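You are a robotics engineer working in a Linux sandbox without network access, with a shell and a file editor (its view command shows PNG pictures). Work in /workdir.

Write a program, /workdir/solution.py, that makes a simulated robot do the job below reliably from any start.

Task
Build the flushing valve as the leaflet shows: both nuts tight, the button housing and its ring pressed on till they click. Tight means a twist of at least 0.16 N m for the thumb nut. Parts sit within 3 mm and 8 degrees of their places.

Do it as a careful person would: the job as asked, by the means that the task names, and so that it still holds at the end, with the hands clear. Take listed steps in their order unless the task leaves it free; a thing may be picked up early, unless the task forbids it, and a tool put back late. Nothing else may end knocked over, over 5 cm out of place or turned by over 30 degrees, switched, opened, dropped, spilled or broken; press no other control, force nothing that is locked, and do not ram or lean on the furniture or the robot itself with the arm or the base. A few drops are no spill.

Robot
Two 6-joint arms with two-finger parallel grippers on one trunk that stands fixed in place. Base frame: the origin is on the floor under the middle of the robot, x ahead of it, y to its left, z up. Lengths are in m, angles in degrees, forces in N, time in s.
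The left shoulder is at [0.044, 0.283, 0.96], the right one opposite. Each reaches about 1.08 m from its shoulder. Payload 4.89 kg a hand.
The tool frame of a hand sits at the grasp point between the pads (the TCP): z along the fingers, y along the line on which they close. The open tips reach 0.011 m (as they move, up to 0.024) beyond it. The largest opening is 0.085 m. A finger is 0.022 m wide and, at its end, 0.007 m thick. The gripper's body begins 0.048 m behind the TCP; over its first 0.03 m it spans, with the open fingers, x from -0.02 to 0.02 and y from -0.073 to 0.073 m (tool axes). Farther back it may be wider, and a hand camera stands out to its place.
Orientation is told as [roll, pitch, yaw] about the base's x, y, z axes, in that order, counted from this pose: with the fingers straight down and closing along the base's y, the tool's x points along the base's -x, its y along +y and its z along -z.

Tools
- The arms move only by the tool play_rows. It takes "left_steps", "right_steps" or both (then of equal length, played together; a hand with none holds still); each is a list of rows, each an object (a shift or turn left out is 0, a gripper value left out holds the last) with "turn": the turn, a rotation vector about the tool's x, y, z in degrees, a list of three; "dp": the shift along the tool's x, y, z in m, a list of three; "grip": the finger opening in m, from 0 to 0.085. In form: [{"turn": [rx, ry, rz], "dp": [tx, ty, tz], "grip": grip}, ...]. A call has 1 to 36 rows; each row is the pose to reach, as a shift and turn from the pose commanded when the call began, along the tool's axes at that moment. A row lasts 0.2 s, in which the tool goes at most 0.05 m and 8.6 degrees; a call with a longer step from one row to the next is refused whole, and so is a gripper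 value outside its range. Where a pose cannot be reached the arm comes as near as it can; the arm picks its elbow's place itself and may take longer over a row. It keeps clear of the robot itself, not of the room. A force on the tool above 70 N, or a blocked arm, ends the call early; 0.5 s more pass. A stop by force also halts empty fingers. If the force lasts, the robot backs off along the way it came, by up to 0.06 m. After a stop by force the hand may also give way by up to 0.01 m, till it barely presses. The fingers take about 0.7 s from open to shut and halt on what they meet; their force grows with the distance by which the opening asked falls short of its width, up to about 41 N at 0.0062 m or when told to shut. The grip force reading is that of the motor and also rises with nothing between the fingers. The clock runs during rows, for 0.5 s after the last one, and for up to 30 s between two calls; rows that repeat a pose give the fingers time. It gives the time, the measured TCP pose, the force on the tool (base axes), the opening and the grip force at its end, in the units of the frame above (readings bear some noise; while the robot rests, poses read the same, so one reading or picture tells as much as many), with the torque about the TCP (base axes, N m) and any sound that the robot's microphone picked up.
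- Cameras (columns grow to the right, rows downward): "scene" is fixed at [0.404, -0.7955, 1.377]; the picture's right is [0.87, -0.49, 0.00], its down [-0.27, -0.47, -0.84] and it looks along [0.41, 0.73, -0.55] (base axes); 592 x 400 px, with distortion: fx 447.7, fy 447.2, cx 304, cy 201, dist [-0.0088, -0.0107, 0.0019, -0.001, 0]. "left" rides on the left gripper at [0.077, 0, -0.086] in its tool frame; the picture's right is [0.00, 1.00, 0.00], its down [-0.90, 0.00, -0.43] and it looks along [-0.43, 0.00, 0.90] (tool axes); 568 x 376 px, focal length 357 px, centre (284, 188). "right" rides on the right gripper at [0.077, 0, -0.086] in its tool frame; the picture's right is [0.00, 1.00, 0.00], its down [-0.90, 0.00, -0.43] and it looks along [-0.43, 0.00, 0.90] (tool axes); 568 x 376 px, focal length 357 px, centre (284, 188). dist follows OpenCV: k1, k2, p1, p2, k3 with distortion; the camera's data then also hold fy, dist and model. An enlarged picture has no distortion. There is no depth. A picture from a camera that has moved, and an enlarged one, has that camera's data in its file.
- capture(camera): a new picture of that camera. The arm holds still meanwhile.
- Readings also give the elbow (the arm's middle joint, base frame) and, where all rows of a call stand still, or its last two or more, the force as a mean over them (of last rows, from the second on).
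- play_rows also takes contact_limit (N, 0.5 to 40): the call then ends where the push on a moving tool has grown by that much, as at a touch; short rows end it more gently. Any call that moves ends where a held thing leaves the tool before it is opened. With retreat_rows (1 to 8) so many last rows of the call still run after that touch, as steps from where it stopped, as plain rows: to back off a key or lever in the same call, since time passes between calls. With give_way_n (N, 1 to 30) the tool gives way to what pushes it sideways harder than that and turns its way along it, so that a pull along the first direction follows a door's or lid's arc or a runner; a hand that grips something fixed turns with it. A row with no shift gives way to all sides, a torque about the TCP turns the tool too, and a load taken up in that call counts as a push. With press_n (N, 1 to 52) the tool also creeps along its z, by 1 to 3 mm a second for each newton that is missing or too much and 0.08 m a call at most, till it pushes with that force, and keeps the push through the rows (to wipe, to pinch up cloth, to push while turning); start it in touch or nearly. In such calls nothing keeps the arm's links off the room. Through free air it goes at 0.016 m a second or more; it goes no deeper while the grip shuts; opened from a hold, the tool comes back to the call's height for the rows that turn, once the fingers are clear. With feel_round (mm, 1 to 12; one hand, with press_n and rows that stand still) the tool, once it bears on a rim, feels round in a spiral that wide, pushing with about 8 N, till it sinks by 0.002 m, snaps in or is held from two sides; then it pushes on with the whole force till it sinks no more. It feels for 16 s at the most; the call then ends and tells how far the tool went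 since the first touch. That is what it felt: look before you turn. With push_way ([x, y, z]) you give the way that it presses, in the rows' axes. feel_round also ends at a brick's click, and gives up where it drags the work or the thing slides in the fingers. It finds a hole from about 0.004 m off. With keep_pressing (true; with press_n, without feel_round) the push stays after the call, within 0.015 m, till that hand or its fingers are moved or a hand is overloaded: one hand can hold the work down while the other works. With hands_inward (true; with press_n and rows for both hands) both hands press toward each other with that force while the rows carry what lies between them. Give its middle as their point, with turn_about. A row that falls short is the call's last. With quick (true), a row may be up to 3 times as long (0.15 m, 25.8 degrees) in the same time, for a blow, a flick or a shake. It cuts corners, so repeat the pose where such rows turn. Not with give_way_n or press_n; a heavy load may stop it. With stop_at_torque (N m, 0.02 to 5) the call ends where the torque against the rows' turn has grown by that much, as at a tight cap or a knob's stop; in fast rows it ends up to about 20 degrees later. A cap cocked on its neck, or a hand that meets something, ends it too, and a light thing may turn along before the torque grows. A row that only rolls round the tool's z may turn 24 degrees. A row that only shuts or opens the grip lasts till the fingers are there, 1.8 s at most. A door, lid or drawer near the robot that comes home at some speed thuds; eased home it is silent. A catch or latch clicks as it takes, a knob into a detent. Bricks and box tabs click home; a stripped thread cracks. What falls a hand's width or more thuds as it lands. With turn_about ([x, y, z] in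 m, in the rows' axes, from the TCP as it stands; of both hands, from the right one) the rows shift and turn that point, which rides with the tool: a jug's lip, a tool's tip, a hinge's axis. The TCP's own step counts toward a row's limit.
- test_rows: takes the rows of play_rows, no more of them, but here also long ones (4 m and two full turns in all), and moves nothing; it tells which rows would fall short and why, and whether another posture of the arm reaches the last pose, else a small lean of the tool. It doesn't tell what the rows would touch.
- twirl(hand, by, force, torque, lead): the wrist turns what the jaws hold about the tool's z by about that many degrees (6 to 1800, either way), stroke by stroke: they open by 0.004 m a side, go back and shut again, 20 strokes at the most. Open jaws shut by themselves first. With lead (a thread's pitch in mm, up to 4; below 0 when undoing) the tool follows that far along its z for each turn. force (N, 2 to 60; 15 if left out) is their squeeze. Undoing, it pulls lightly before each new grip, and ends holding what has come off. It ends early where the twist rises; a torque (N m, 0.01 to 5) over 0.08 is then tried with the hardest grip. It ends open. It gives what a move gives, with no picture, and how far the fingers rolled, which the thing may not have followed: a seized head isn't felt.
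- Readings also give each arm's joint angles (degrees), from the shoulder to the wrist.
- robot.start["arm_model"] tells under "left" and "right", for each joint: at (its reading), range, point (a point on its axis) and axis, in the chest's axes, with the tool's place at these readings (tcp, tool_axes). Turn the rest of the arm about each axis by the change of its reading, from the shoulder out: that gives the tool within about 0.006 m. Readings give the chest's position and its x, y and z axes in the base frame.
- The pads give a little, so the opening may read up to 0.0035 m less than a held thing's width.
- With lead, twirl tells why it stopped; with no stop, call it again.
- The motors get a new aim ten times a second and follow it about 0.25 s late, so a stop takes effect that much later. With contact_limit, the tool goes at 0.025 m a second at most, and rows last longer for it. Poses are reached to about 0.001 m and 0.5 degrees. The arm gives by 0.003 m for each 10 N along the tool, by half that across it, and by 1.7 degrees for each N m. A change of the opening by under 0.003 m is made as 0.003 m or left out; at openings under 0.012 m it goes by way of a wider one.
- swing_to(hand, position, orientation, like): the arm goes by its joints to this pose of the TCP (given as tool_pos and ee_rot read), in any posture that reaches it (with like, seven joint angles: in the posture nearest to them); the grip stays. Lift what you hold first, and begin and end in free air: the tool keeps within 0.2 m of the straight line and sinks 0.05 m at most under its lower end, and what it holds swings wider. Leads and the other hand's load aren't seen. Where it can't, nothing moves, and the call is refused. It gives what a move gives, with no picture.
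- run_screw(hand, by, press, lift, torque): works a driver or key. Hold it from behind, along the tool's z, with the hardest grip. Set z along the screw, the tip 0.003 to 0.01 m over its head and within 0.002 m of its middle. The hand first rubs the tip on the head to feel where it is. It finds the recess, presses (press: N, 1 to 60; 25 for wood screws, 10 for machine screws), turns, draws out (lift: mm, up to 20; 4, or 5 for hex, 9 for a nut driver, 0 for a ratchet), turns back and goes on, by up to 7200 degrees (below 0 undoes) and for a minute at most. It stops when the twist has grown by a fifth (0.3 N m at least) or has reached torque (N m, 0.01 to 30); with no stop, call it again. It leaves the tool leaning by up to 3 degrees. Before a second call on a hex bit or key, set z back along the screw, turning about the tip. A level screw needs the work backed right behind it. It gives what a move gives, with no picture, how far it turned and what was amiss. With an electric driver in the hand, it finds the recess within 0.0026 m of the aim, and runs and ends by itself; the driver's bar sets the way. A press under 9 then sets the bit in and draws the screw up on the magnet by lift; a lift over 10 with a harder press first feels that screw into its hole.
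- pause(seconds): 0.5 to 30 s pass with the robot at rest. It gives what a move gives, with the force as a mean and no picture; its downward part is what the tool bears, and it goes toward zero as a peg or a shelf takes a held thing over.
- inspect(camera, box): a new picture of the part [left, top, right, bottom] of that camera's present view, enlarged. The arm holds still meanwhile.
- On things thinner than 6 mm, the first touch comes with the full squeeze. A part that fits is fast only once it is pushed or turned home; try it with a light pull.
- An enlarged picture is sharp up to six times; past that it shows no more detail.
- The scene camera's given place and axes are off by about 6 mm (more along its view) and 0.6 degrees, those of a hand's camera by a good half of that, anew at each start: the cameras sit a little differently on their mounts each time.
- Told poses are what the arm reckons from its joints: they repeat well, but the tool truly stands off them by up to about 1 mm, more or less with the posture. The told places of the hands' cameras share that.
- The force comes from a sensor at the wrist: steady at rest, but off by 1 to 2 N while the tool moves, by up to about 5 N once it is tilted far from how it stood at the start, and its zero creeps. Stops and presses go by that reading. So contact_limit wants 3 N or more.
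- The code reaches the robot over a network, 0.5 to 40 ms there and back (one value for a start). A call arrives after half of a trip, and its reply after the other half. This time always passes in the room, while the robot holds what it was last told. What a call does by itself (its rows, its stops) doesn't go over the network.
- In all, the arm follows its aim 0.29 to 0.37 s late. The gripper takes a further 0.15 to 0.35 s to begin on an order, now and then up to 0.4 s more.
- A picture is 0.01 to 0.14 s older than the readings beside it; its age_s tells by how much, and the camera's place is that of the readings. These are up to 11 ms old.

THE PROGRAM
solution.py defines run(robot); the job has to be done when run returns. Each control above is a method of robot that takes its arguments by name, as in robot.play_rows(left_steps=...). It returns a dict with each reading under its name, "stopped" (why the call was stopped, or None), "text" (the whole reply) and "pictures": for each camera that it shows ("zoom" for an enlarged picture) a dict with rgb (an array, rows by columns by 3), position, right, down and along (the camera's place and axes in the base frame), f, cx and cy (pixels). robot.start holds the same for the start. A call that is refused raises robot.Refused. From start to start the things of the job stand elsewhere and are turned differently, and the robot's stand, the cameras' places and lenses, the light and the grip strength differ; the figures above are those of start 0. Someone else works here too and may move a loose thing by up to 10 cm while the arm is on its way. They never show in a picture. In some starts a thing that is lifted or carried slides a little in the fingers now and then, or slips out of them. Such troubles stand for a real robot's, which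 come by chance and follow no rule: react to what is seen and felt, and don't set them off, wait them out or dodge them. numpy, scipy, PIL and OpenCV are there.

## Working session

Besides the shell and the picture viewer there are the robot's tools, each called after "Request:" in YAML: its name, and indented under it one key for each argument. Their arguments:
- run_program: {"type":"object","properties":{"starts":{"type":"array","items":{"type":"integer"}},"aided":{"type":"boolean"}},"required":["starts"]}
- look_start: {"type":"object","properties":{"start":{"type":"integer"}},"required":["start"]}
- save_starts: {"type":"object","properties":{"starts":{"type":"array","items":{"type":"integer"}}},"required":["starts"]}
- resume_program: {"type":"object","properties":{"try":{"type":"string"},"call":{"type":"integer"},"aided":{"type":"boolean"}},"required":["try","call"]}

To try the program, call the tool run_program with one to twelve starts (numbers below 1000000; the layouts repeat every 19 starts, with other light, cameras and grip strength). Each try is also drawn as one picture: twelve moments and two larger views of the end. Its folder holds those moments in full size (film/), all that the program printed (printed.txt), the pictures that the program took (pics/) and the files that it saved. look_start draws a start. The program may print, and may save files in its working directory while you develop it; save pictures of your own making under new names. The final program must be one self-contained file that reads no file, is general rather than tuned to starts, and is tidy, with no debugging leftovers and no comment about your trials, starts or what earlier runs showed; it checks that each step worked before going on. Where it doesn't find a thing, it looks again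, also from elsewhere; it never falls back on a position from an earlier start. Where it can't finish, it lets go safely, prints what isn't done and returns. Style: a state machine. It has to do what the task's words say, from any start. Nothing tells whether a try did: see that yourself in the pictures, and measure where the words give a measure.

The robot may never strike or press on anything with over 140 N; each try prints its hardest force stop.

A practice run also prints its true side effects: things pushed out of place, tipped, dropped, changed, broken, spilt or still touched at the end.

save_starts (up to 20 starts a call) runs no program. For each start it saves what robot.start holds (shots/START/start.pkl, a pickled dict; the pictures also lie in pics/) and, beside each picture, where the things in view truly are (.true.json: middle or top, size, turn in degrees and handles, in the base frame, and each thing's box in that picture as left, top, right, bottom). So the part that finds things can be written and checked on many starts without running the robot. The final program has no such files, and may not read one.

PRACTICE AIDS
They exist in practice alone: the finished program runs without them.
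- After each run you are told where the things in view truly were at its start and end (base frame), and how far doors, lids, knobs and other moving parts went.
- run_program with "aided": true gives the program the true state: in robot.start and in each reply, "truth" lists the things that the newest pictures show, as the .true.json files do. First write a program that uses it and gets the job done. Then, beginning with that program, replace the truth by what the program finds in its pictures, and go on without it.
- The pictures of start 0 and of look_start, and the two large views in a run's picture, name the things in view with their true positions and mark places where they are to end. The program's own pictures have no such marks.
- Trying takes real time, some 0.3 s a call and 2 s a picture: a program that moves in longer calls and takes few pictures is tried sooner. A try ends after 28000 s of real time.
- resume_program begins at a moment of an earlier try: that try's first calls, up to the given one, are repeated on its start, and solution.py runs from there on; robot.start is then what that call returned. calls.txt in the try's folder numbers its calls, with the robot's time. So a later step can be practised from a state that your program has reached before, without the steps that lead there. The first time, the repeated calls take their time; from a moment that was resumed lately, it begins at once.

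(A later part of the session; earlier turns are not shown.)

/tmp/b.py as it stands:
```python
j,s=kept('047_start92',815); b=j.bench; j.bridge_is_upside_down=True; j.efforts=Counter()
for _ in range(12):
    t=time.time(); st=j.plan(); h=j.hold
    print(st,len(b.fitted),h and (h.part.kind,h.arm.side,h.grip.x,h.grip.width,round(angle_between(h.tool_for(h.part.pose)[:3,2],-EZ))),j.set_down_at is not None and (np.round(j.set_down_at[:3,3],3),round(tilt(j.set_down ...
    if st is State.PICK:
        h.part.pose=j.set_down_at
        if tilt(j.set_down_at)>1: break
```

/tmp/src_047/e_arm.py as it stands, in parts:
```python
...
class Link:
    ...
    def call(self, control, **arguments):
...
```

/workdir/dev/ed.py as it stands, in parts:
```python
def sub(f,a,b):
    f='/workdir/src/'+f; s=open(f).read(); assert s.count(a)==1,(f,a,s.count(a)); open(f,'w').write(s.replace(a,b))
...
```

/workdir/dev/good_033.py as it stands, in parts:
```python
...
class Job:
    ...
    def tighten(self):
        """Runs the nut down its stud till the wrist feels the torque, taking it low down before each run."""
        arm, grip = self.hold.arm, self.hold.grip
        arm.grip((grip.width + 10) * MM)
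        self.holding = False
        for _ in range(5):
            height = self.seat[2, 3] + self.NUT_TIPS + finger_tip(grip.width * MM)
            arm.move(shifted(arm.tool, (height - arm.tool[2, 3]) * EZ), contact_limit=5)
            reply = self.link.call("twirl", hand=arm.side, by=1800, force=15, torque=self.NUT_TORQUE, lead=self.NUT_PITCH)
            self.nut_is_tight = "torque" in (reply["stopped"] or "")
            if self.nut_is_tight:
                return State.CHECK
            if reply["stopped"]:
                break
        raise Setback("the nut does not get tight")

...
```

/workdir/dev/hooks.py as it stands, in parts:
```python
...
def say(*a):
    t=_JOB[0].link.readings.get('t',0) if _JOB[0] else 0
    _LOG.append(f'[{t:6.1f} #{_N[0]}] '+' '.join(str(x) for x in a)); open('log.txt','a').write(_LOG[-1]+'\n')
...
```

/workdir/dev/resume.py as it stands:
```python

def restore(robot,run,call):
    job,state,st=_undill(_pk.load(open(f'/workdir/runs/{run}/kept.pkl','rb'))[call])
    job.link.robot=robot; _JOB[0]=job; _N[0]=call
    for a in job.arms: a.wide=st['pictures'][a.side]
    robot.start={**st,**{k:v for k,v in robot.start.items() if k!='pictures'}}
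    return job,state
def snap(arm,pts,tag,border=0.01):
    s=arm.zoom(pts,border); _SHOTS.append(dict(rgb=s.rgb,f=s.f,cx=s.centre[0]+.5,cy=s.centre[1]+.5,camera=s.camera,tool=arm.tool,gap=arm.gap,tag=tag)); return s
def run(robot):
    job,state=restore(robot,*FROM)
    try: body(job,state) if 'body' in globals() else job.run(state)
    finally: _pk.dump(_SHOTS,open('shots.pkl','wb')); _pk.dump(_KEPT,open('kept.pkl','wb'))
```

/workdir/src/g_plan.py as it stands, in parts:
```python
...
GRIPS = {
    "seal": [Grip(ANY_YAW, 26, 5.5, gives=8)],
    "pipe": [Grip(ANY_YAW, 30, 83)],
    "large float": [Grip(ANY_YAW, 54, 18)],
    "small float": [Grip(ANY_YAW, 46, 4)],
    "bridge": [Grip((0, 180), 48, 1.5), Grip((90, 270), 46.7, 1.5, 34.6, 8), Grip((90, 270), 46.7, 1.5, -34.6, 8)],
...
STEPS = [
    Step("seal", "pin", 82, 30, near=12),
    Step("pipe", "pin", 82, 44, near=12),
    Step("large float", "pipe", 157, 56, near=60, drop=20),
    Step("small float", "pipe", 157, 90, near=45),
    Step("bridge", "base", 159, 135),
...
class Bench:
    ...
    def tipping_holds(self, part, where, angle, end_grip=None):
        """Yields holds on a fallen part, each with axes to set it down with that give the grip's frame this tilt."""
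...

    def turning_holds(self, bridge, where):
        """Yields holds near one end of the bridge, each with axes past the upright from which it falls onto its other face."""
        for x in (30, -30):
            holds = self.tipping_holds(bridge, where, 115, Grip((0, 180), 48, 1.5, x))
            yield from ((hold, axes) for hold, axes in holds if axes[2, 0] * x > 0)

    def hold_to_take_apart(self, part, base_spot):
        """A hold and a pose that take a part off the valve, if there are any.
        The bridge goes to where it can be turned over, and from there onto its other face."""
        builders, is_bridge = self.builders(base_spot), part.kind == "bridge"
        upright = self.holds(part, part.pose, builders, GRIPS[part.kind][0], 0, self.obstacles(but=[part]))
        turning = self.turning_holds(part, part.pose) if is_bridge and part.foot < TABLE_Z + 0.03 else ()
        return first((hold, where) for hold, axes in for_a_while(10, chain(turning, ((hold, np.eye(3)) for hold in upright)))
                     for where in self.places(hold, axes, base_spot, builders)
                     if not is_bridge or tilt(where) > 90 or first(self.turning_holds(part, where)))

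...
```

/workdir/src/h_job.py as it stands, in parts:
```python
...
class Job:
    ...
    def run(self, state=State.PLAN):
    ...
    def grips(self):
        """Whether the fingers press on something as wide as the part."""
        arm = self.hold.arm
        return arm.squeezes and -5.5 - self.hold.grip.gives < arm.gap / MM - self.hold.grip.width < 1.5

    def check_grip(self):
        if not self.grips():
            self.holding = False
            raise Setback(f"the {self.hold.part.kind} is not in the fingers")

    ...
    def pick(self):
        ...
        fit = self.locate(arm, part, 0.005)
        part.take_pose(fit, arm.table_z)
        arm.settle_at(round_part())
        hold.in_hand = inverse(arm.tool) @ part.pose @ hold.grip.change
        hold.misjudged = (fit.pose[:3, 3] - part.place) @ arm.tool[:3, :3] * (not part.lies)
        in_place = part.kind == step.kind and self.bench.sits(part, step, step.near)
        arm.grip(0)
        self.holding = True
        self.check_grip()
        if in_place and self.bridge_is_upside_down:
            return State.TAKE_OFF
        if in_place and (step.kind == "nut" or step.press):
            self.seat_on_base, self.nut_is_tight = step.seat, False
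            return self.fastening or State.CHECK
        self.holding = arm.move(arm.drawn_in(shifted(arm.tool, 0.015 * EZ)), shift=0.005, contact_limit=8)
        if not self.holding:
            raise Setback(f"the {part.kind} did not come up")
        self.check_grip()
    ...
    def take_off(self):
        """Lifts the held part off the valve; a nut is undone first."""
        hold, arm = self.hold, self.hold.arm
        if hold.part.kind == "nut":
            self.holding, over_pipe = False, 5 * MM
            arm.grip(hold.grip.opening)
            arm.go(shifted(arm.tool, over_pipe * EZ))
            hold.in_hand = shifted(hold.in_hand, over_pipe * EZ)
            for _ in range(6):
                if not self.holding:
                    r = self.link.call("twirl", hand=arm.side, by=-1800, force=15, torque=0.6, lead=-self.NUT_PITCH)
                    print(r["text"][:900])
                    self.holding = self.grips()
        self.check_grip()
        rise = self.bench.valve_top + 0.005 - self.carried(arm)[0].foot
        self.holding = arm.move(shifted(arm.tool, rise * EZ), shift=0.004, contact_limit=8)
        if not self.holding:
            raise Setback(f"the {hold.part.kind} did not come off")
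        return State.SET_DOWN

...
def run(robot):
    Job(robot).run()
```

Request:
resume_program:
  try: "047_start92"
  call: 815

```text
start 92: the program ran to its end; ended at 1686 s after 210 calls; force stops 0; side effects: none; picture: runs/048_start92/film.png
truly, at the start (base frame, m): flushing valve base middle [0.907, -0.134, 0.819], turned 169.0 degrees; valve seal middle [0.851, -0.003, 0.747], turned -148.0 degrees; overflow pipe middle [0.869, 0.122, 0.796], turned 153.0 degrees; large float middle [0.7, 0.074, 0.757], turned 59.0 degrees; small float middle [0.757, -0.14, 0.75], turned 40.0 degrees; valve bridge middle [0.983, -0.432, 0.745], turned -1.0 degrees; large button middle [0.71, -0.345, 0.752], turned -123.0 degrees; small button middle [0.794, 0.065, 0.752], turned 77.0 degrees; thumb nut middle [0.729, -0.065, 0.748], turned -159.0 degrees; thumb nut middle [0.673, -0.152, 0.748], turned 79.0 degrees; button housing middle [0.858, -0.317, 0.758], turned 163.0 degrees; button ring middle [0.803, -0.51, 0.747], turned 26.0 degrees
truly, at the end (base frame, m): flushing valve base middle [0.756, -0.157, 0.819], turned 168.0 degrees; valve seal middle [0.756, -0.158, 0.777], turned -132.0 degrees; overflow pipe middle [0.755, -0.157, 0.84], turned 110.0 degrees; large float middle [0.755, -0.157, 0.813], turned 10.0 degrees; small float middle [0.756, -0.157, 0.84], turned -20.0 degrees; valve bridge middle [0.756, -0.158, 0.88], turned -12.0 degrees; large button middle [0.71, -0.345, 0.752], turned -123.0 degrees; small button middle [0.794, 0.065, 0.752], turned 77.0 degrees; thumb nut middle [0.712, -0.148, 0.893], turned 117.0 degrees; thumb nut middle [0.8, -0.167, 0.893], turned 2.0 degrees; button housing middle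 [0.781, -0.025, 0.758], turned 166.0 degrees; button ring middle [0.803, -0.51, 0.747], turned 26.0 degrees
.0]
left_mean force: [0.22, 0.7, -0.11]
left_ft_torque: [-0.11, 0.02, -0.01]
left_finger_gap: 0.0853
left_grasp_force: 0.1
left_joint angles: [-32.1, -17.1, 0.0, 113.6, 96.5, 90.0, -32.1]
left_elbow: [-0.042, 0.347, 1.3659]
right_tool_pos: [0.7109, -0.1479, 0.9259]
right_ee_rot: [0.1, 0.1, -42.2]
right_contact_force: [-0.3, -0.5, 0.7]
right_mean force: [-0.17, -0.51, 0.63]
right_ft_torque: [0.06, -0.06, -0.01]
right_finger_gap: 0.0
right_grasp_force: 37.8
right_joint angles: [11.7, 32.7, 0.0, 79.7, 112.5, 89.9, 53.9]
right_elbow: [0.284, -0.367, 1.3181]
chest position: [-0.0, 0.0001, 0.9598]
chest axes: [[1.0, 0.0, 0.0], [0.0, 1.0, 0.0], [0.0, 0.0, 1.0]]
fingers rolled: 0.0
strokes: 0
stopped: the jaws are shut, and hold nothing
t: 1673.7
left_tool_pos: [0.4397, 0.5001, 1.08]
left_ee_rot: [0.0, 0.0, 0.0]
left_contact_force: [0.4, 0.7, -0.3]
left_mean force: [0.24, 0.72, -0.11]
left_ft_torque: [-0.11, 0.03, 0.01]
left_finger_gap: 0.0853
left_grasp_force: 0.1
left_joint angles: [-32.1, -17.1, 0.0, 113.6, 96.5, 90.0, -32.1]
left_elbow: [-0.042, 0.347, 1.3659]
right_tool_pos: [0.7109, -0.1479, 0.9259]
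right_ee_rot: [0.1, 0.1, -42.2]
right_contact_force: [-0.5, -0.5, 1.1]
right_mean force: [-0.16, -0.51, 0.63]
right_ft_torque: [0.07, -0.09, -0.01]
right_finger_gap: 0.0
right_grasp_force: 38.1
right_joint angles: [11.7, 32.7, 0.0, 79.7, 112.5, 89.9, 53.9]
right_elbow: [0.284, -0.367, 1.3181]
chest position: [-0.0, 0.0001, 0.9598]
chest axes: [[1.0, 0.0, 0.0], [0.0, 1.0, 0.0], [0.0, 0.0, 1.0]]
fingers rolled: 0.0
strokes: 0
stopped: the jaws are shut, and hold nothing
t: 1675.8
left_tool_pos: [0.4397, 0.5001, 1.08]
left_ee_rot: [0.0, 0.0, 0.0]
left_contact_force: [0.2, 0.7, -0.2]
left_mean force: [0.25, 0.7, -0.11]
left_ft_torque: [-0.12, 0.01, -0.01]
left_finger_gap: 0.0853
left_grasp_force: 0.0
left_joint angles: [-32.1, -17.1, 0.0, 113.6, 96.5, 90.0, -32.1]
left_elbow: [-0.042, 0.347, 1.3659]
right_tool_pos: [0.7109, -0.1479, 0.9259]
right_ee_rot: [0.1, 0.1, -42.2]
right_contact_force: [-0.1, -0.8, 0.5]
right_mean force: [-0.15, -0.55, 0.62]
right_ft_torque: [0.12, -0.03, -0.01]
right_finger_gap: 0.0
right_grasp_force: 37.8
right_joint angles: [11.7, 32.7, 0.0, 79.7, 112.5, 89.9, 53.9]
right_elbow: [0.284, -0.367, 1.3181]
chest position: [-0.0, 0.0001, 0.9598]
chest axes: [[1.0, 0.0, 0.0], [0.0, 1.0, 0.0], [0.0, 0.0, 1.0]]
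fingers rolled: 0.0
strokes: 0
stopped: the jaws are shut, and hold nothing
take_off: the nut is not in the fingers
Not done: nut, housing
```

```bash
cd /workdir; grep -v "    fit.*sup 0.[0-6]" runs/048_start92/log.txt | cut -c1-330 | head -40; grep -n "fingers rolled\|^strokes\|^stopped" runs/048_start92/printed.txt | head -12
```

```text
[1399.5 #815] PLAN 
[1399.5 #815]     -> PICK ('housing', 'right', 0) [ 0.78  -0.025] 0.2s
[1399.5 #815] PICK housing right
[1403.6 #818]     fit0 housing sup 0.87 c 0.83 d [-0.5  0.3 -0.3] r [ 0.4  0.4 -0. ] at [ 754.4 -158.3  886. ]
[1403.6 #818]     fit1 housing sup 0.89 c 0.86 d [ 0.1  5.1 -0.6] r [11.9 -0.2 -0. ] at [ 754.6 -158.4  885.9]
[1406.9 #821]     fit3 housing sup 0.89 c 0.87 d [ 0.4 -0.1  0.1] r [-0.  -0.3 -0. ] at [ 754.8 -158.4  886.2]
[1411.6 #825]     grip 48.9 of 49 force 48.3
[1411.6 #825] TAKE_OFF housing right
[1411.6 #825]     grip 48.9 of 49 force 48.3
[1413.4 #826] SET_DOWN housing right
[1417.1 #828]     grip 48.9 of 49 force 48.2
[1417.1 #829]     fit4 housing sup 0.87 c 0.82 d [-0.1 -0.4  0.1] r [ 0.3 -0.1 -0. ] at [780.3 -25.9 781. ]
[1417.1 #829]     in hand change [-0.06 -0.44 -0.01] [-0.3 -0.  -0. ] bias [0. 0. 0.]
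[1421.2 #830]     play_rows {'contact_limit': 4} stopped= the force on the tool changed by as much as was asked; the commanded p [] F [-0.1, 0.0, 0.3] T [-0.01, -0.07, 0.01] z [0.7801, -0.0245, 0.7755]  gap 0.0489
[1424.9 #834]     fit5 housing sup 0.91 c 0.87 d [-0.7 -0.  -0.2] r [ 0.   0.2 -0. ] at [780.2 -24.5 741.1]
[1424.9 #834] PLAN 
[1424.9 #834]     -> PLAN ('housing', 'right', 0) None 0.0s
[1424.9 #834] PLAN 
[1424.9 #834]     -> PICK ('nut', 'right', 0) [ 0.645 -0.055] 0.2s
[1424.9 #834] PICK nut right
[1429.6 #838]     fit6 nut sup 0.99 c 0.97 d [ 0.1 -0.1 -0.1] r [0. 0. 0.] at [ 711.6 -148.7  886.2]
[1431.8 #841]     fit7 nut sup 1.00 c 0.98 d [ 0.2  0.2 -0.1] r [ 0.  0. -0.] at [ 711.7 -148.5  886.1]
[1434.7 #843]     grip 24.7 of 24.5 force 48.9
[1434.7 #843] TAKE_OFF nut right
[1439.4 #846]     twirl {'hand': 'right', 'by': -1800, 'force': 15, 'torque': 0.6, 'lead': -1.25} stopped= the grip shut on nothing [] F [-0.1, -0.1, -0.1] T [0.02, -0.03, -0.02] z [0.7113, -0.1485, 0.926] [0.0, -0.1, 18.0] gap 0.0
[1441.5 #847]     twirl {'hand': 'right', 'by': -1800, 'force': 15, 'torque': 0.6, 'lead': -1.25} stopped= the jaws are shut, and hold nothing [] F [-0.4, -0.1, -0.3] T [0.01, -0.09, -0.01] z [0.7113, -0.1485, 0.926] [0.0, -0.1, 18.0] gap 0.0
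[1443.7 #848]     twirl {'hand': 'right', 'by': -1800, 'force': 15, 'torque': 0.6, 'lead': -1.25} stopped= the jaws are shut, and hold nothing [] F [-0.4, -0.5, 0.2] T [0.07, -0.09, -0.03] z [0.7113, -0.1485, 0.926] [0.0, -0.1, 18.0] gap 0.0
[1445.8 #849]     twirl {'hand': 'right', 'by': -1800, 'force': 15, 'torque': 0.6, 'lead': -1.25} stopped= the jaws are shut, and hold nothing [] F [0.0, -0.1, 0.2] T [0.03, -0.01, -0.02] z [0.7113, -0.1485, 0.926] [0.0, -0.1, 18.0] gap 0.0
[1447.9 #850]     twirl {'hand': 'right', 'by': -1800, 'force': 15, 'torque': 0.6, 'lead': -1.25} stopped= the jaws are shut, and hold nothing [] F [-0.2, 0.2, 0.2] T [-0.02, -0.04, -0.02] z [0.7113, -0.1485, 0.926] [0.0, -0.1, 18.0] gap 0.0
[1450.1 #851]     twirl {'hand': 'right', 'by': -1800, 'force': 15, 'torque': 0.6, 'lead': -1.25} stopped= the jaws are shut, and hold nothing [] F [-0.2, -0.2, 0.0] T [0.05, -0.06, -0.02] z [0.7113, -0.1485, 0.926] [0.0, -0.1, 18.0] gap 0.0
[1450.1 #851]     grip 0.0 of 24.5 force 37.9
[1450.1 #851]   SETBACK the nut is not in the fingers
[1450.1 #851] RECOVER nut right
[1453.5 #853] PLAN 
[1453.5 #853]     -> SURVEY None [ 0.645 -0.055] 0.0s
[1453.5 #853] SURVEY 
[1458.0 #856]     fit8 ? sup 0.90 c 0.86 d [ 0.3 -0.3 -0.3] r [ 0.1  0.2 29.9] at [ 756.  -157.9  741. ]
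[1458.0 #858]     fit9 nut sup 0.96 c 0.90 d [-0.4  0.2  0.9] r [-0.2  0.1  0. ] at [ 711.5 -148.3  887.2]
[1458.0 #858]     fit10 nut sup 0.96 c 0.91 d [ 0.1  1.3 -1. ] r [12.  -0.4 -5. ] at [ 711.6 -148.4  886.4]
[1475.7 #872]     fit13 housing sup 0.79 c 0.74 d [-0.1  5.1  0.6] r [ 0.1  0.  -0. ] at [779.9 -24.9 740.6]
22:fingers rolled: 0.0
23:strokes: 0
24:stopped: the grip shut on nothing
46:fingers rolled: 0.0
47:strokes: 0
48:stopped: the jaws are shut, and hold nothing
70:fingers rolled: 0.0
71:strokes: 0
72:stopped: the jaws are shut, and hold nothing
94:fingers rolled: 0.0
95:strokes: 0
96:stopped: the jaws are shut, and hold nothing
```

```bash
cd /workdir && cat > /tmp/e.py <<'EOF'
from ed import *
s=open('/workdir/src/h_job.py').read()
a=s.index("        if hold.part.kind == \"nut\":\n            self.holding, over_pipe"); b=s.index("        self.check_grip()\n        rise =")
new='''        for _ in range(5 if hold.part.kind == "nut" else 0):
            reply = self.link.call("twirl", hand=arm.side, by=-1800, force=15, torque=0.6, lead=-self.NUT_PITCH)
            say(reply["text"][-90:].replace(chr(10), ' | '))
            if reply["stopped"] or self.grips():
                break
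'''
open('/workdir/src/h_job.py','w').write(s[:a]+new+s[b:])
EOF
PYTHONPATH=dev python3 /tmp/e.py; grep -n "PLAN $" runs/048_start92/log.txt | head -3; cat > /tmp/x.py <<'EOF'
FROM=('047_start92',815)
def body(job,state):
    job.efforts=Counter(); job.hold=None; job.PATIENCE=10; job.bridge_is_upside_down=True
    del STEPS[8:]
    job.run()
EOF
dev/build.sh dev/truth.py dev/hooks.py dev/resume.py /tmp/x.py
```

```text
1:[1399.5 #815] PLAN 
17:[1424.9 #834] PLAN 
19:[1424.9 #834] PLAN 
```

Request:
resume_program:
  try: "047_start92"
  call: 815

```text
start 92: the program ran to its end; ended at 2000 s after 162 calls; force stops 0; side effects: none; picture: runs/049_start92/film.png
truly, at the start (base frame, m): flushing valve base middle [0.907, -0.134, 0.819], turned 169.0 degrees; valve seal middle [0.851, -0.003, 0.747], turned -148.0 degrees; overflow pipe middle [0.869, 0.122, 0.796], turned 153.0 degrees; large float middle [0.7, 0.074, 0.757], turned 59.0 degrees; small float middle [0.757, -0.14, 0.75], turned 40.0 degrees; valve bridge middle [0.983, -0.432, 0.745], turned -1.0 degrees; large button middle [0.71, -0.345, 0.752], turned -123.0 degrees; small button middle [0.794, 0.065, 0.752], turned 77.0 degrees; thumb nut middle [0.729, -0.065, 0.748], turned -159.0 degrees; thumb nut middle [0.673, -0.152, 0.748], turned 79.0 degrees; button housing middle [0.858, -0.317, 0.758], turned 163.0 degrees; button ring middle [0.803, -0.51, 0.747], turned 26.0 degrees
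truly, at the end (base frame, m): flushing valve base middle [0.757, -0.159, 0.819], turned 169.0 degrees; valve seal middle [0.757, -0.16, 0.777], turned -131.0 degrees; overflow pipe middle [0.756, -0.159, 0.84], turned 112.0 degrees; large float middle [0.756, -0.159, 0.813], turned 12.0 degrees; small float middle [0.757, -0.159, 0.84], turned -18.0 degrees; valve bridge middle [0.892, -0.33, 0.745], turned 49.0 degrees; large button middle [0.71, -0.345, 0.752], turned -123.0 degrees; small button middle [0.794, 0.065, 0.752], turned 77.0 degrees; thumb nut middle [0.645, -0.055, 0.748], turned 123.0 degrees; thumb nut middle [0.885, -0.19, 0.748], turned 3.0 degrees; button housing middle [0.78, -0.026, 0.758], turned 166.0 degrees; button ring middle [0.803, -0.51, 0.747], turned 26.0 degrees
set_down: the right arm was stopped: stopped in row 12 (right hand): the held thing left the tool; the commanded pose is now the measured one
set_down: the right arm was stopped: stopped in row 15 (right hand): the held thing left the tool; the commanded pose is now the measured one
Not done: bridge, nut, nut, housing
```

```bash
cd /workdir; grep -v "    fit.*sup 0.[0-6]" runs/049_start92/log.txt | sed -n '18,200p' | grep -v "    fit" | cut -c1-300
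```

```text
[1425.0 #834] PLAN 
[1425.0 #834]     -> PICK ('nut', 'right', 0) [ 0.645 -0.055] 0.2s
[1425.0 #834] PICK nut right
[1435.7 #845]     grip 24.7 of 24.5 force 49.3
[1435.7 #845] TAKE_OFF nut right
[1504.0 #846]     twirl {'hand': 'right', 'by': -1800, 'force': 15, 'torque': 0.6, 'lead': -1.25} stopped= None [] F [0.0, -0.4, 0.2] T [0.05, -0.03, 0.0] z [0.7114, -0.1488, 0.9233] [0.3, -0.4, 157.4] gap 0.0372
[1504.0 #846] xes: [[1.0, 0.0, 0.0], [0.0, 1.0, 0.0], [0.0, 0.0, 1.0]] | fingers rolled: -860.0 | strokes: 6
[1566.3 #847]     twirl {'hand': 'right', 'by': -1800, 'force': 15, 'torque': 0.6, 'lead': -1.25} stopped= None [] F [-0.3, -0.5, -0.2] T [0.07, -0.09, 0.0] z [0.7117, -0.1483, 0.927] [0.9, -0.3, 167.1] gap 0.0359
[1566.3 #847] xes: [[1.0, 0.0, 0.0], [0.0, 1.0, 0.0], [0.0, 0.0, 1.0]] | fingers rolled: -730.0 | strokes: 5
[1627.0 #848]     twirl {'hand': 'right', 'by': -1800, 'force': 15, 'torque': 0.6, 'lead': -1.25} stopped= it has come off its thread and is still held [] F [-0.1, -0.3, 0.1] T [0.04, -0.05, -0.01] z [0.7117, -0.1489, 0.9347] [0.6, 0.2, 167.3] gap 0.0239
[1627.0 #848] ]] | fingers rolled: -720.0 | strokes: 5 | stopped: it has come off its thread and is still held
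[1627.0 #848]     grip 23.9 of 24.5 force 49.0
[1628.0 #849] SET_DOWN nut right
[1635.4 #852]     grip 23.9 of 24.5 force 48.9
[1635.4 #853]     in hand change [0.26 0.41 2.15] [-0.  -0.4 -0. ] bias [0. 0. 0.]
[1639.1 #854]     play_rows {'contact_limit': 4} stopped= the force on the tool changed by as much as was asked; the commanded p [] F [-0.3, -0.6, 0.8] T [0.12, -0.07, 0.01] z [0.6452, -0.0546, 0.7773]  gap 0.0239
[1642.4 #858] PLAN 
[1642.4 #858]     -> PLAN ('nut', 'right', 0) None 0.0s
[1642.4 #858] PLAN 
[1642.4 #858]     -> PICK ('nut', 'right', 0) [ 0.885 -0.19 ] 0.2s
[1642.4 #858] PICK nut right
[1656.3 #869]     grip 23.9 of 24.5 force 49.4
[1656.3 #869] TAKE_OFF nut right
[1719.6 #870]     twirl {'hand': 'right', 'by': -1800, 'force': 15, 'torque': 0.6, 'lead': -1.25} stopped= None [] F [-0.4, -0.4, 0.5] T [0.06, -0.09, -0.01] z [0.7992, -0.1669, 0.9209] [-0.5, 0.0, 158.3] gap 0.0359
[1719.6 #870] xes: [[1.0, 0.0, 0.0], [0.0, 1.0, 0.0], [0.0, 0.0, 1.0]] | fingers rolled: -740.0 | strokes: 5
[1782.4 #871]     twirl {'hand': 'right', 'by': -1800, 'force': 15, 'torque': 0.6, 'lead': -1.25} stopped= None [] F [-0.5, -0.7, 0.5] T [0.13, -0.1, 0.0] z [0.8003, -0.1667, 0.9234] [0.7, -0.3, 158.2] gap 0.0359
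[1782.4 #871] xes: [[1.0, 0.0, 0.0], [0.0, 1.0, 0.0], [0.0, 0.0, 1.0]] | fingers rolled: -720.0 | strokes: 5
[1844.5 #872]     twirl {'hand': 'right', 'by': -1800, 'force': 15, 'torque': 0.6, 'lead': -1.25} stopped= it has come off its thread and is still held [] F [0.4, -1.0, -0.6] T [0.19, 0.05, -0.01] z [0.7997, -0.1666, 0.9312] [0.6, -0.2, 157.8] gap 0.0239
[1844.5 #872] ]] | fingers rolled: -720.0 | strokes: 5 | stopped: it has come off its thread and is still held
[1844.5 #872]     grip 23.9 of 24.5 force 48.8
[1845.5 #873] SET_DOWN nut right
[1849.0 #875]     grip 23.9 of 24.5 force 49.2
[1849.0 #876]     in hand change [1.06 0.4  0.53] [ 0.  -0.1  0. ] bias [0. 0. 0.]
[1853.0 #877]     play_rows {'contact_limit': 4} stopped= the force on the tool changed by as much as was asked; the commanded p [] F [-0.2, -0.6, 1.4] T [0.09, -0.03, -0.01] z [0.8847, -0.1896, 0.7737]  gap 0.0239
[1856.5 #881] PLAN 
[1856.5 #881]     -> PLAN ('nut', 'right', 0) None 0.0s
[1856.5 #881] PLAN 
[1856.5 #881]     -> PICK ('bridge', 'right', 0) [ 0.84 -0.34] 0.3s
[1856.5 #881] PICK bridge right
[1872.2 #893]     grip 48.1 of 48 force 49.0
[1872.2 #893] TAKE_OFF bridge right
[1872.2 #893]     grip 48.1 of 48 force 49.0
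[1874.4 #894] SET_DOWN bridge right
[1878.7 #896]     grip 48.1 of 48 force 48.7
[1878.7 #897]     in hand change [-0.16 -0.24 -0.  ] [-0.3  0.2  0.2] bias [0. 0. 0.]
[1882.7 #898]     play_rows {'contact_limit': 4} stopped= the force on the tool changed by as much as was asked; the commanded p [] F [0.1, -1.1, 1.0] T [0.17, -0.02, -0.01] z [0.8396, -0.3402, 0.7636]  gap 0.0481
[1885.9 #902] PLAN 
[1885.9 #902]     -> PICK ('bridge', 'right', 48) [ 0.809 -0.351] 0.1s
[1885.9 #902] PICK bridge right
[1904.2 #914]     grip 48.1 of 48 force 48.0
[1905.7 #915]     grip 48.1 of 48 force 47.8
[1905.7 #915] SET_DOWN bridge right
[1908.5 #916]     play_rows {} stopped= the held thing left the tool; the commanded pose is now the measured o [] F [1.1, 1.1, -1.0] T [-0.09, 0.07, 0.03] z [0.8046, -0.3597, 0.8362]  gap 0.0369
[1908.5 #916]   SETBACK the right arm was stopped: stopped in row 12 (right hand): the held thing left the tool; the commanded pose is now the measured one
[1908.5 #916] RECOVER bridge right
[1913.1 #918] PLAN 
[1913.1 #918]     -> SURVEY None [ 0.809 -0.351] 0.0s
[1913.1 #918] SURVEY 
[1966.9 #958]     found [('housing', array([779., -25., 741.]), 0), ('nut', array([ 884., -189.,  741.]), 0), ('nut', array([644., -54., 741.]), 0), ('bridge', array([ 839., -341.,  741.]), 0)]
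[1966.9 #958] PLAN 
[1966.9 #958]     -> PICK ('bridge', 'right', 48) [ 0.875 -0.34 ] 0.3s
[1966.9 #958] PICK bridge right
[1983.1 #969]     grip 48.1 of 48 force 48.0
[1984.5 #970]     grip 48.1 of 48 force 48.1
[1984.5 #970] SET_DOWN bridge right
[1988.1 #971]     play_rows {} stopped= the held thing left the tool; the commanded pose is now the measured o [] F [1.3, 1.7, -0.9] T [-0.17, 0.03, -0.08] z [0.8246, -0.356, 0.8645]  gap 0.0083
[1988.1 #971]   SETBACK the right arm was stopped: stopped in row 15 (right hand): the held thing left the tool; the commanded pose is now the measured one
[1988.1 #971] RECOVER bridge right
[1992.4 #973] PLAN 
[1992.4 #973]     -> FINISH None [ 0.875 -0.34 ] 0.0s
[1992.4 #973] FINISH 
```

```bash
cd /workdir && cat > /tmp/e.py <<'EOF'
from ed import *
s=open('/workdir/src/g_plan.py').read()
a=s.index("    def turning_holds"); b=s.index("    def hold_to_take_apart")
new='''    def turning_holds(self, bridge, where):
        """Yields holds on the bridge, each with axes past the upright from which it falls onto its other face."""
        return self.tipping_holds(bridge, where, 115, GRIPS["bridge"][0])

'''
open('/workdir/src/g_plan.py','w').write(s[:a]+new+s[b:])
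sub('h_job.py','''            say(reply["text"][-90:].replace(chr(10), ' | '))
            if reply["stopped"] or self.grips():
''','''            if reply["stopped"]:
''')
EOF
PYTHONPATH=dev python3 /tmp/e.py; dev/k.sh /tmp/b.py | tail -2; cat > /tmp/x.py <<'EOF'
FROM=('049_start92',902)
def body(job,state):
    job.efforts=Counter(); job.hold=None; job.PATIENCE=12
    del STEPS[8:]
    job.run()
EOF
dev/build.sh dev/truth.py dev/hooks.py dev/resume.py /tmp/x.py
```

```text
State.PICK 4 ('bridge', 'right', 0, 48, 0) (array([ 0.84, -0.37,  0.74]), 0, 0) 1.6
State.PICK 4 ('bridge', 'right', 0, 48, 58) (array([ 0.839, -0.404,  0.797]), 115, 57) 0.1
```

Request:
resume_program:
  try: "049_start92"
  call: 902

```text
start 92: the program ran to its end; ended at 2474 s after 214 calls; force stops 0; side effects: none; picture: runs/050_start92/film.png
truly, at the start (base frame, m): flushing valve base middle [0.907, -0.134, 0.819], turned 169.0 degrees; valve seal middle [0.851, -0.003, 0.747], turned -148.0 degrees; overflow pipe middle [0.869, 0.122, 0.796], turned 153.0 degrees; large float middle [0.7, 0.074, 0.757], turned 59.0 degrees; small float middle [0.757, -0.14, 0.75], turned 40.0 degrees; valve bridge middle [0.983, -0.432, 0.745], turned -1.0 degrees; large button middle [0.71, -0.345, 0.752], turned -123.0 degrees; small button middle [0.794, 0.065, 0.752], turned 77.0 degrees; thumb nut middle [0.729, -0.065, 0.748], turned -159.0 degrees; thumb nut middle [0.673, -0.152, 0.748], turned 79.0 degrees; button housing middle [0.858, -0.317, 0.758], turned 163.0 degrees; button ring middle [0.803, -0.51, 0.747], turned 26.0 degrees
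truly, at the end (base frame, m): flushing valve base middle [0.754, -0.163, 0.819], turned 156.0 degrees; valve seal middle [0.754, -0.163, 0.777], turned -145.0 degrees; overflow pipe middle [0.754, -0.163, 0.84], turned 98.0 degrees; large float middle [0.753, -0.163, 0.813], turned -2.0 degrees; small float middle [0.754, -0.164, 0.84], turned -32.0 degrees; valve bridge middle [0.754, -0.162, 0.88], turned 156.0 degrees; large button middle [0.71, -0.345, 0.752], turned -123.0 degrees; small button middle [0.794, 0.065, 0.752], turned 77.0 degrees; thumb nut middle [0.713, -0.145, 0.893], turned 31.0 degrees; thumb nut middle [0.795, -0.181, 0.893], turned -84.0 degrees; button housing middle [0.754, -0.162, 0.903], turned 157.0 degrees; button ring middle [0.803, -0.51, 0.747], turned 26.0 degrees
```

```bash
cd /workdir; grep -v "    fit" runs/050_start92/log.txt | cut -c1-260 | (head -32; echo ...; tail -16)
```

```text
[1885.9 #902] PLAN 
[1885.9 #902]     -> PICK ('bridge', 'right', 0) [ 0.825 -0.37 ] 2.2s
[1885.9 #902] PICK bridge right
[1898.4 #912]     grip 48.1 of 48 force 48.6
[1899.8 #913]     grip 48.1 of 48 force 48.5
[1899.8 #913] SET_DOWN bridge right
[1902.3 #915]     grip 48.1 of 48 force 48.0
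[1902.3 #916]     in hand change [-0.03 -0.06  0.18] [ 0.  -0.  -0.1] bias [-0.3  0.   0.4]
[1906.5 #917]     play_rows {'contact_limit': 4} stopped= the force on the tool changed by as much as was asked; the commanded p [] F [-0.3, -0.7, 0.5] T [0.09, -0.11, 0.0] z [0.8248, -0.37, 0.7643]  gap 0.0481
[1910.0 #921] PLAN 
[1910.0 #921]     -> PICK ('bridge', 'right', 48) [ 0.869 -0.434] 0.2s
[1910.0 #921] PICK bridge right
[1922.4 #932]     grip 48.1 of 48 force 48.2
[1923.8 #933]     grip 48.1 of 48 force 48.8
[1923.8 #933] SET_DOWN bridge right
[1931.1 #936]     grip 48.1 of 48 force 49.1
[1931.1 #937]     in hand change [0.07 0.63 0.37] [ 0.  -0.   0.1] bias [-2.1  0.1  3.2]
[1935.1 #938]     play_rows {'contact_limit': 4} stopped= the force on the tool changed by as much as was asked; the commanded p [] F [-0.7, -2.6, 0.0] T [0.04, -0.04, -0.05] z [0.874, -0.4089, 0.7988]  gap 0.0481
[1939.5 #941] PLAN 
[1939.5 #941]     -> SURVEY ('bridge', 'right', 47) [ 0.869 -0.434] 0.0s
[1939.5 #941] SURVEY 
[1995.6 #983]     found [('housing', array([779., -25., 741.]), 0), ('nut', array([ 884., -190.,  741.]), 0), ('nut', array([644., -55., 741.]), 0), ('bridge', array([ 871., -417.,  741.]), 0)]
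[1995.6 #983] PLAN 
[1995.6 #983]     -> PICK ('bridge', 'right', 0) None 0.0s
[1995.6 #983] PICK bridge right
[2008.0 #993]     grip 48.1 of 48 force 48.1
[2009.4 #994]     grip 48.1 of 48 force 48.1
[2009.4 #994] AIM bridge right
[2014.7 #996]     grip 48.1 of 48 force 48.0
[2014.7 #997]     in hand change [ 0.2  -0.31  0.69] [-0.  -0.1  0.1] bias [-0.1  0.   0.1]
[2014.7 #998] INSERT bridge right
[2023.8 #1004]     play_rows {'contact_limit': 5} stopped= the force on the tool changed by as much as was asked; the commanded p [] F [0.3, -0.9, 1.3] T [0.11, -0.03, 0.0] z [0.7558, -0.1578, 0.8995]  gap 0.0481
...
```

View /workdir/runs/050_start92/film.png

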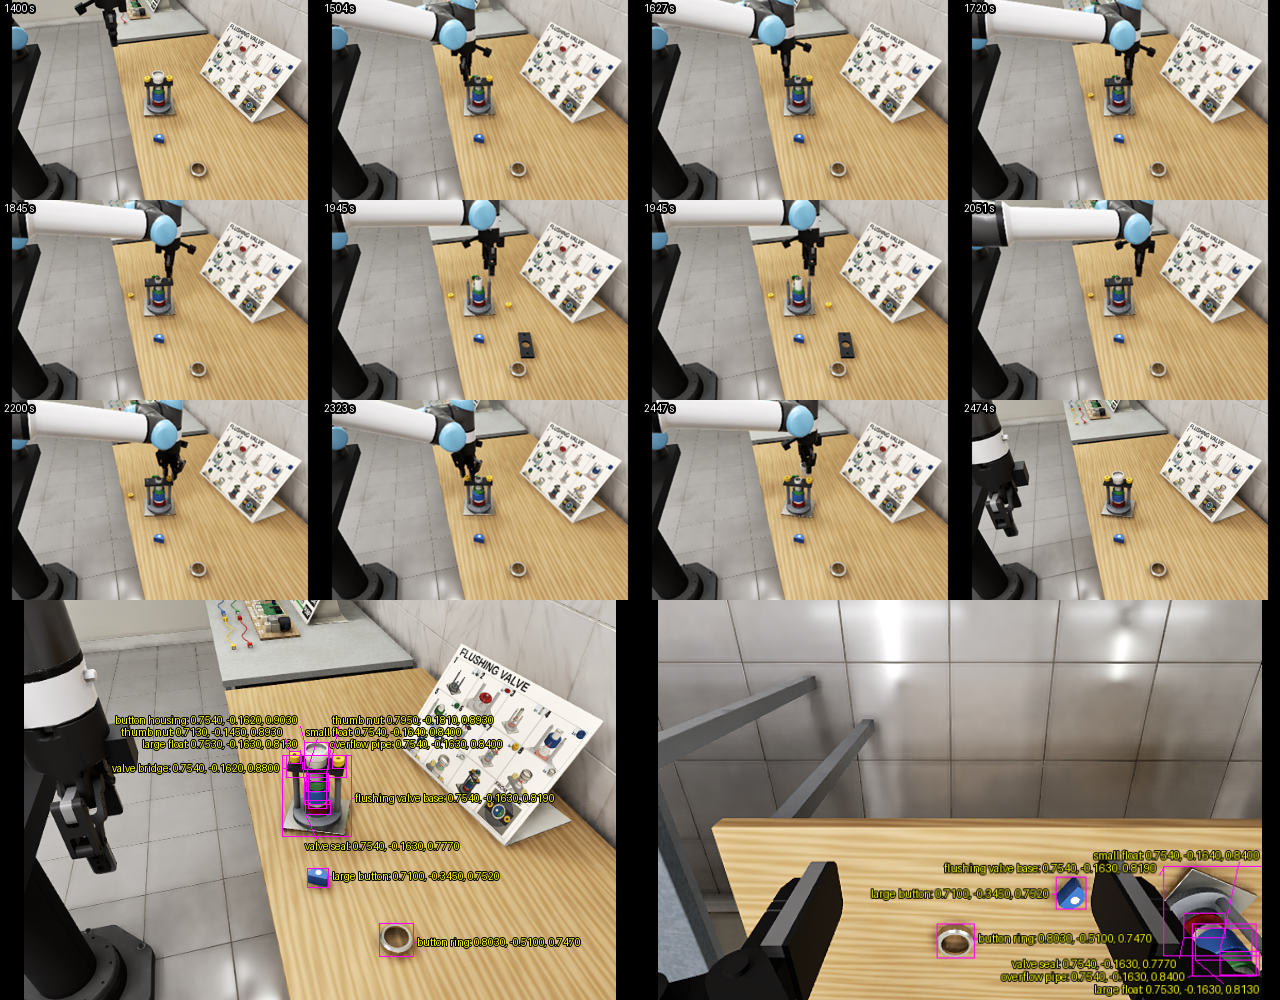

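```bash
cd /workdir && grep -v "    fit" runs/050_start92/log.txt | tail -18 | cut -c1-220
```

```text
[2442.8 #1093]     grip 48.4 of 49 force 48.6
[2444.3 #1094]     grip 48.4 of 49 force 49.0
[2444.3 #1094] AIM housing right
[2448.2 #1096]     grip 48.4 of 49 force 48.5
[2448.2 #1097]     in hand change [-0.01  0.44 -0.  ] [-0.   0.5  0. ] bias [ 0.1 -0.  -0.1]
[2448.2 #1099] INSERT housing right
[2455.5 #1104]     play_rows {'contact_limit': 5} stopped= the force on the tool changed by as much as was asked; the commanded p [] F [0.6, -0.3, 2.0] T [0.05, 0.05, 0.01] z [0.7531, -0.1621, 0.9207]  gap 0.0484
[2455.5 #1104]     grip 48.4 of 49 force 49.0
[2455.5 #1104]     over seat 1.20  F [ 0.6 -0.3  2. ]
[2455.5 #1104]     over seat 1.20  F [ 0.6 -0.3  2. ]
[2455.5 #1104] PRESS housing right
[2458.6 #1105]     play_rows {'press_n': 20} stopped= None ['heard=snap'] F [-0.9, -1.7, 19.7] T [-0.03, 0.06, 0.03] z [0.7535, -0.1623, 0.9193]  gap 0.0484
[2461.6 #1106]     play_rows {'press_n': 3} stopped= None [] F [3.0, -0.7, 2.5] T [0.0, -0.1, 0.02] z [0.7535, -0.1623, 0.9193]  gap 0.0484
[2461.6 #1106] CHECK housing right
[2466.7 #1112]     seated off [-0.02  0.64  0.  ]
[2466.7 #1112] PLAN 
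[2466.7 #1112]     -> FINISH None None 0.0s
[2466.7 #1112] FINISH 
```

```bash
cd /workdir && rm -rf /tmp/src_050; cp -r src /tmp/src_050; dev/build.sh; python3 -m pyflakes solution.py 2>&1 | head; awk 'length>130{c++} END{print c" lines >130"}' solution.py; python3 - <<'EOF'
import ast,re,collections
s=open('/workdir/solution.py').read(); t=ast.parse(s)
names=[n.name for n in ast.walk(t) if isinstance(n,(ast.FunctionDef,ast.ClassDef))]
for n in ast.walk(t):
    if isinstance(n,ast.Assign):
        for x in n.targets:
            for y in ast.walk(x):
                if isinstance(y,ast.Name) and y.id.isupper(): names.append(y.id)
                if isinstance(y,ast.Attribute): names.append(y.attr)
    if isinstance(n,(ast.Import,ast.ImportFrom)): names+=[(a.asname or a.name) for a in n.names]
print([n for n in set(names) if len(re.findall(r'\b'+re.escape(n)+r'\b',s))<2])
print([l for l in s.split('\n') if re.search(r'\b(open|say|pickle|truth|print)\(',l)])
EOF
sed -n 1,30p src/a_base.py; grep -n "def take_off" -A18 src/h_job.py
```

```text
python3.13: No module named pyflakes
7 lines >130
['calibrate', 'recover', 'on_plane', 'set_down', 'draw_base', 'finish', 'take_off', 'check', 'tighten', 'isin']
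['                print(f"{state.name.lower()}: {setback}")', '            print(f"insert: the {step.kind} caught on its way in")', '            print("Not done:", ", ".join(undone))']
"""Builds the flushing valve of the leaflet with two arms.

A state machine surveys the table, calibrates the hand cameras, draws the base
within reach and then fits the parts one by one. Every part is found and
measured by matching a model of its edges to the hand cameras' pictures: on
the table, in the fingers, and again in its place on the valve.
"""
import time
from collections import Counter
from contextlib import suppress
from dataclasses import dataclass, field
from enum import Enum, IntEnum, auto
from itertools import chain, islice, product, takewhile

import cv2
import numpy as np
from scipy import ndimage
from scipy.optimize import least_squares
from scipy.spatial.transform import Rotation

MM = 1e-3
TABLE_Z = 0.74
EX, EY, EZ = np.eye(3)


# ---------------------------------------------------------------- poses (4 x 4 matrices)

def pose(position=(0, 0, 0), axes=None):
    matrix = np.eye(4)
    matrix[:3, 3] = position
443:    def take_off(self):
444-        """Lifts the held part off the valve; a nut is undone first."""
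445-        hold, arm = self.hold, self.hold.arm
446-        for _ in range(5 if hold.part.kind == "nut" else 0):
447-            reply = self.link.call("twirl", hand=arm.side, by=-1800, force=15, torque=0.6, lead=-self.NUT_PITCH)
448-            if reply["stopped"]:
449-                break
450-        self.check_grip()
451-        rise = self.bench.valve_top + 0.005 - self.carried(arm)[0].foot
452-        self.holding = arm.move(shifted(arm.tool, rise * EZ), shift=0.004, contact_limit=8)
453-        if not self.holding:
454-            raise Setback(f"the {hold.part.kind} did not come off")
455-        return State.SET_DOWN
456-
457-    def set_down(self):
458-        """Puts the held part on a free place of the table."""
459-        hold, part, arm = self.hold, self.hold.part, self.hold.arm
460-        place = shifted(self.set_down_at, (arm.table_z - TABLE_Z) * EZ)
461-        self.travel(arm, arm.drawn_in(shifted(hold.tool_for(place), 0.04 * EZ)))
```

```bash
cd /workdir && grep -n "#" solution.py | grep -v "# -----" | cut -c1-190
```

```text
806:# The turn after which a part looks the same again; the others are round.
809:# The tilts about its own y at which a part that has fallen may lie.
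1025:# A part is fitted with its first grip; the others only serve to move it on the table.
1038:# For parts that have fallen over: the width, the stretch (z) along which it can be gripped, and the x of that.
1042:# The seal can't stand on its edge; it falls upright by itself when it is let go at this tilt.
1464:    # The effort that one step of the leaflet may take: a plan counts 1, a setback 3.
1468:    # Where the left hand looks from (x, y, yaw), in two rounds; the right hand mirrors it.
1471:    # The hand's roll, the camera's distance and the hand's lean for the views of the base.
1514:    # ---- moving
1584:    # ---- looking
1688:        # A part does not rise in the fingers: what looks like that is an error of distance.
1692:    # ---- the states
1969:            # Off its neighbour first, or it would drag that up with it.
1977:            # Squeezed, a soft part binds on its guide; eased, it slides down between the fingers.
2019:            # The bridge's faces look alike, but only one of them holds the housing.
```

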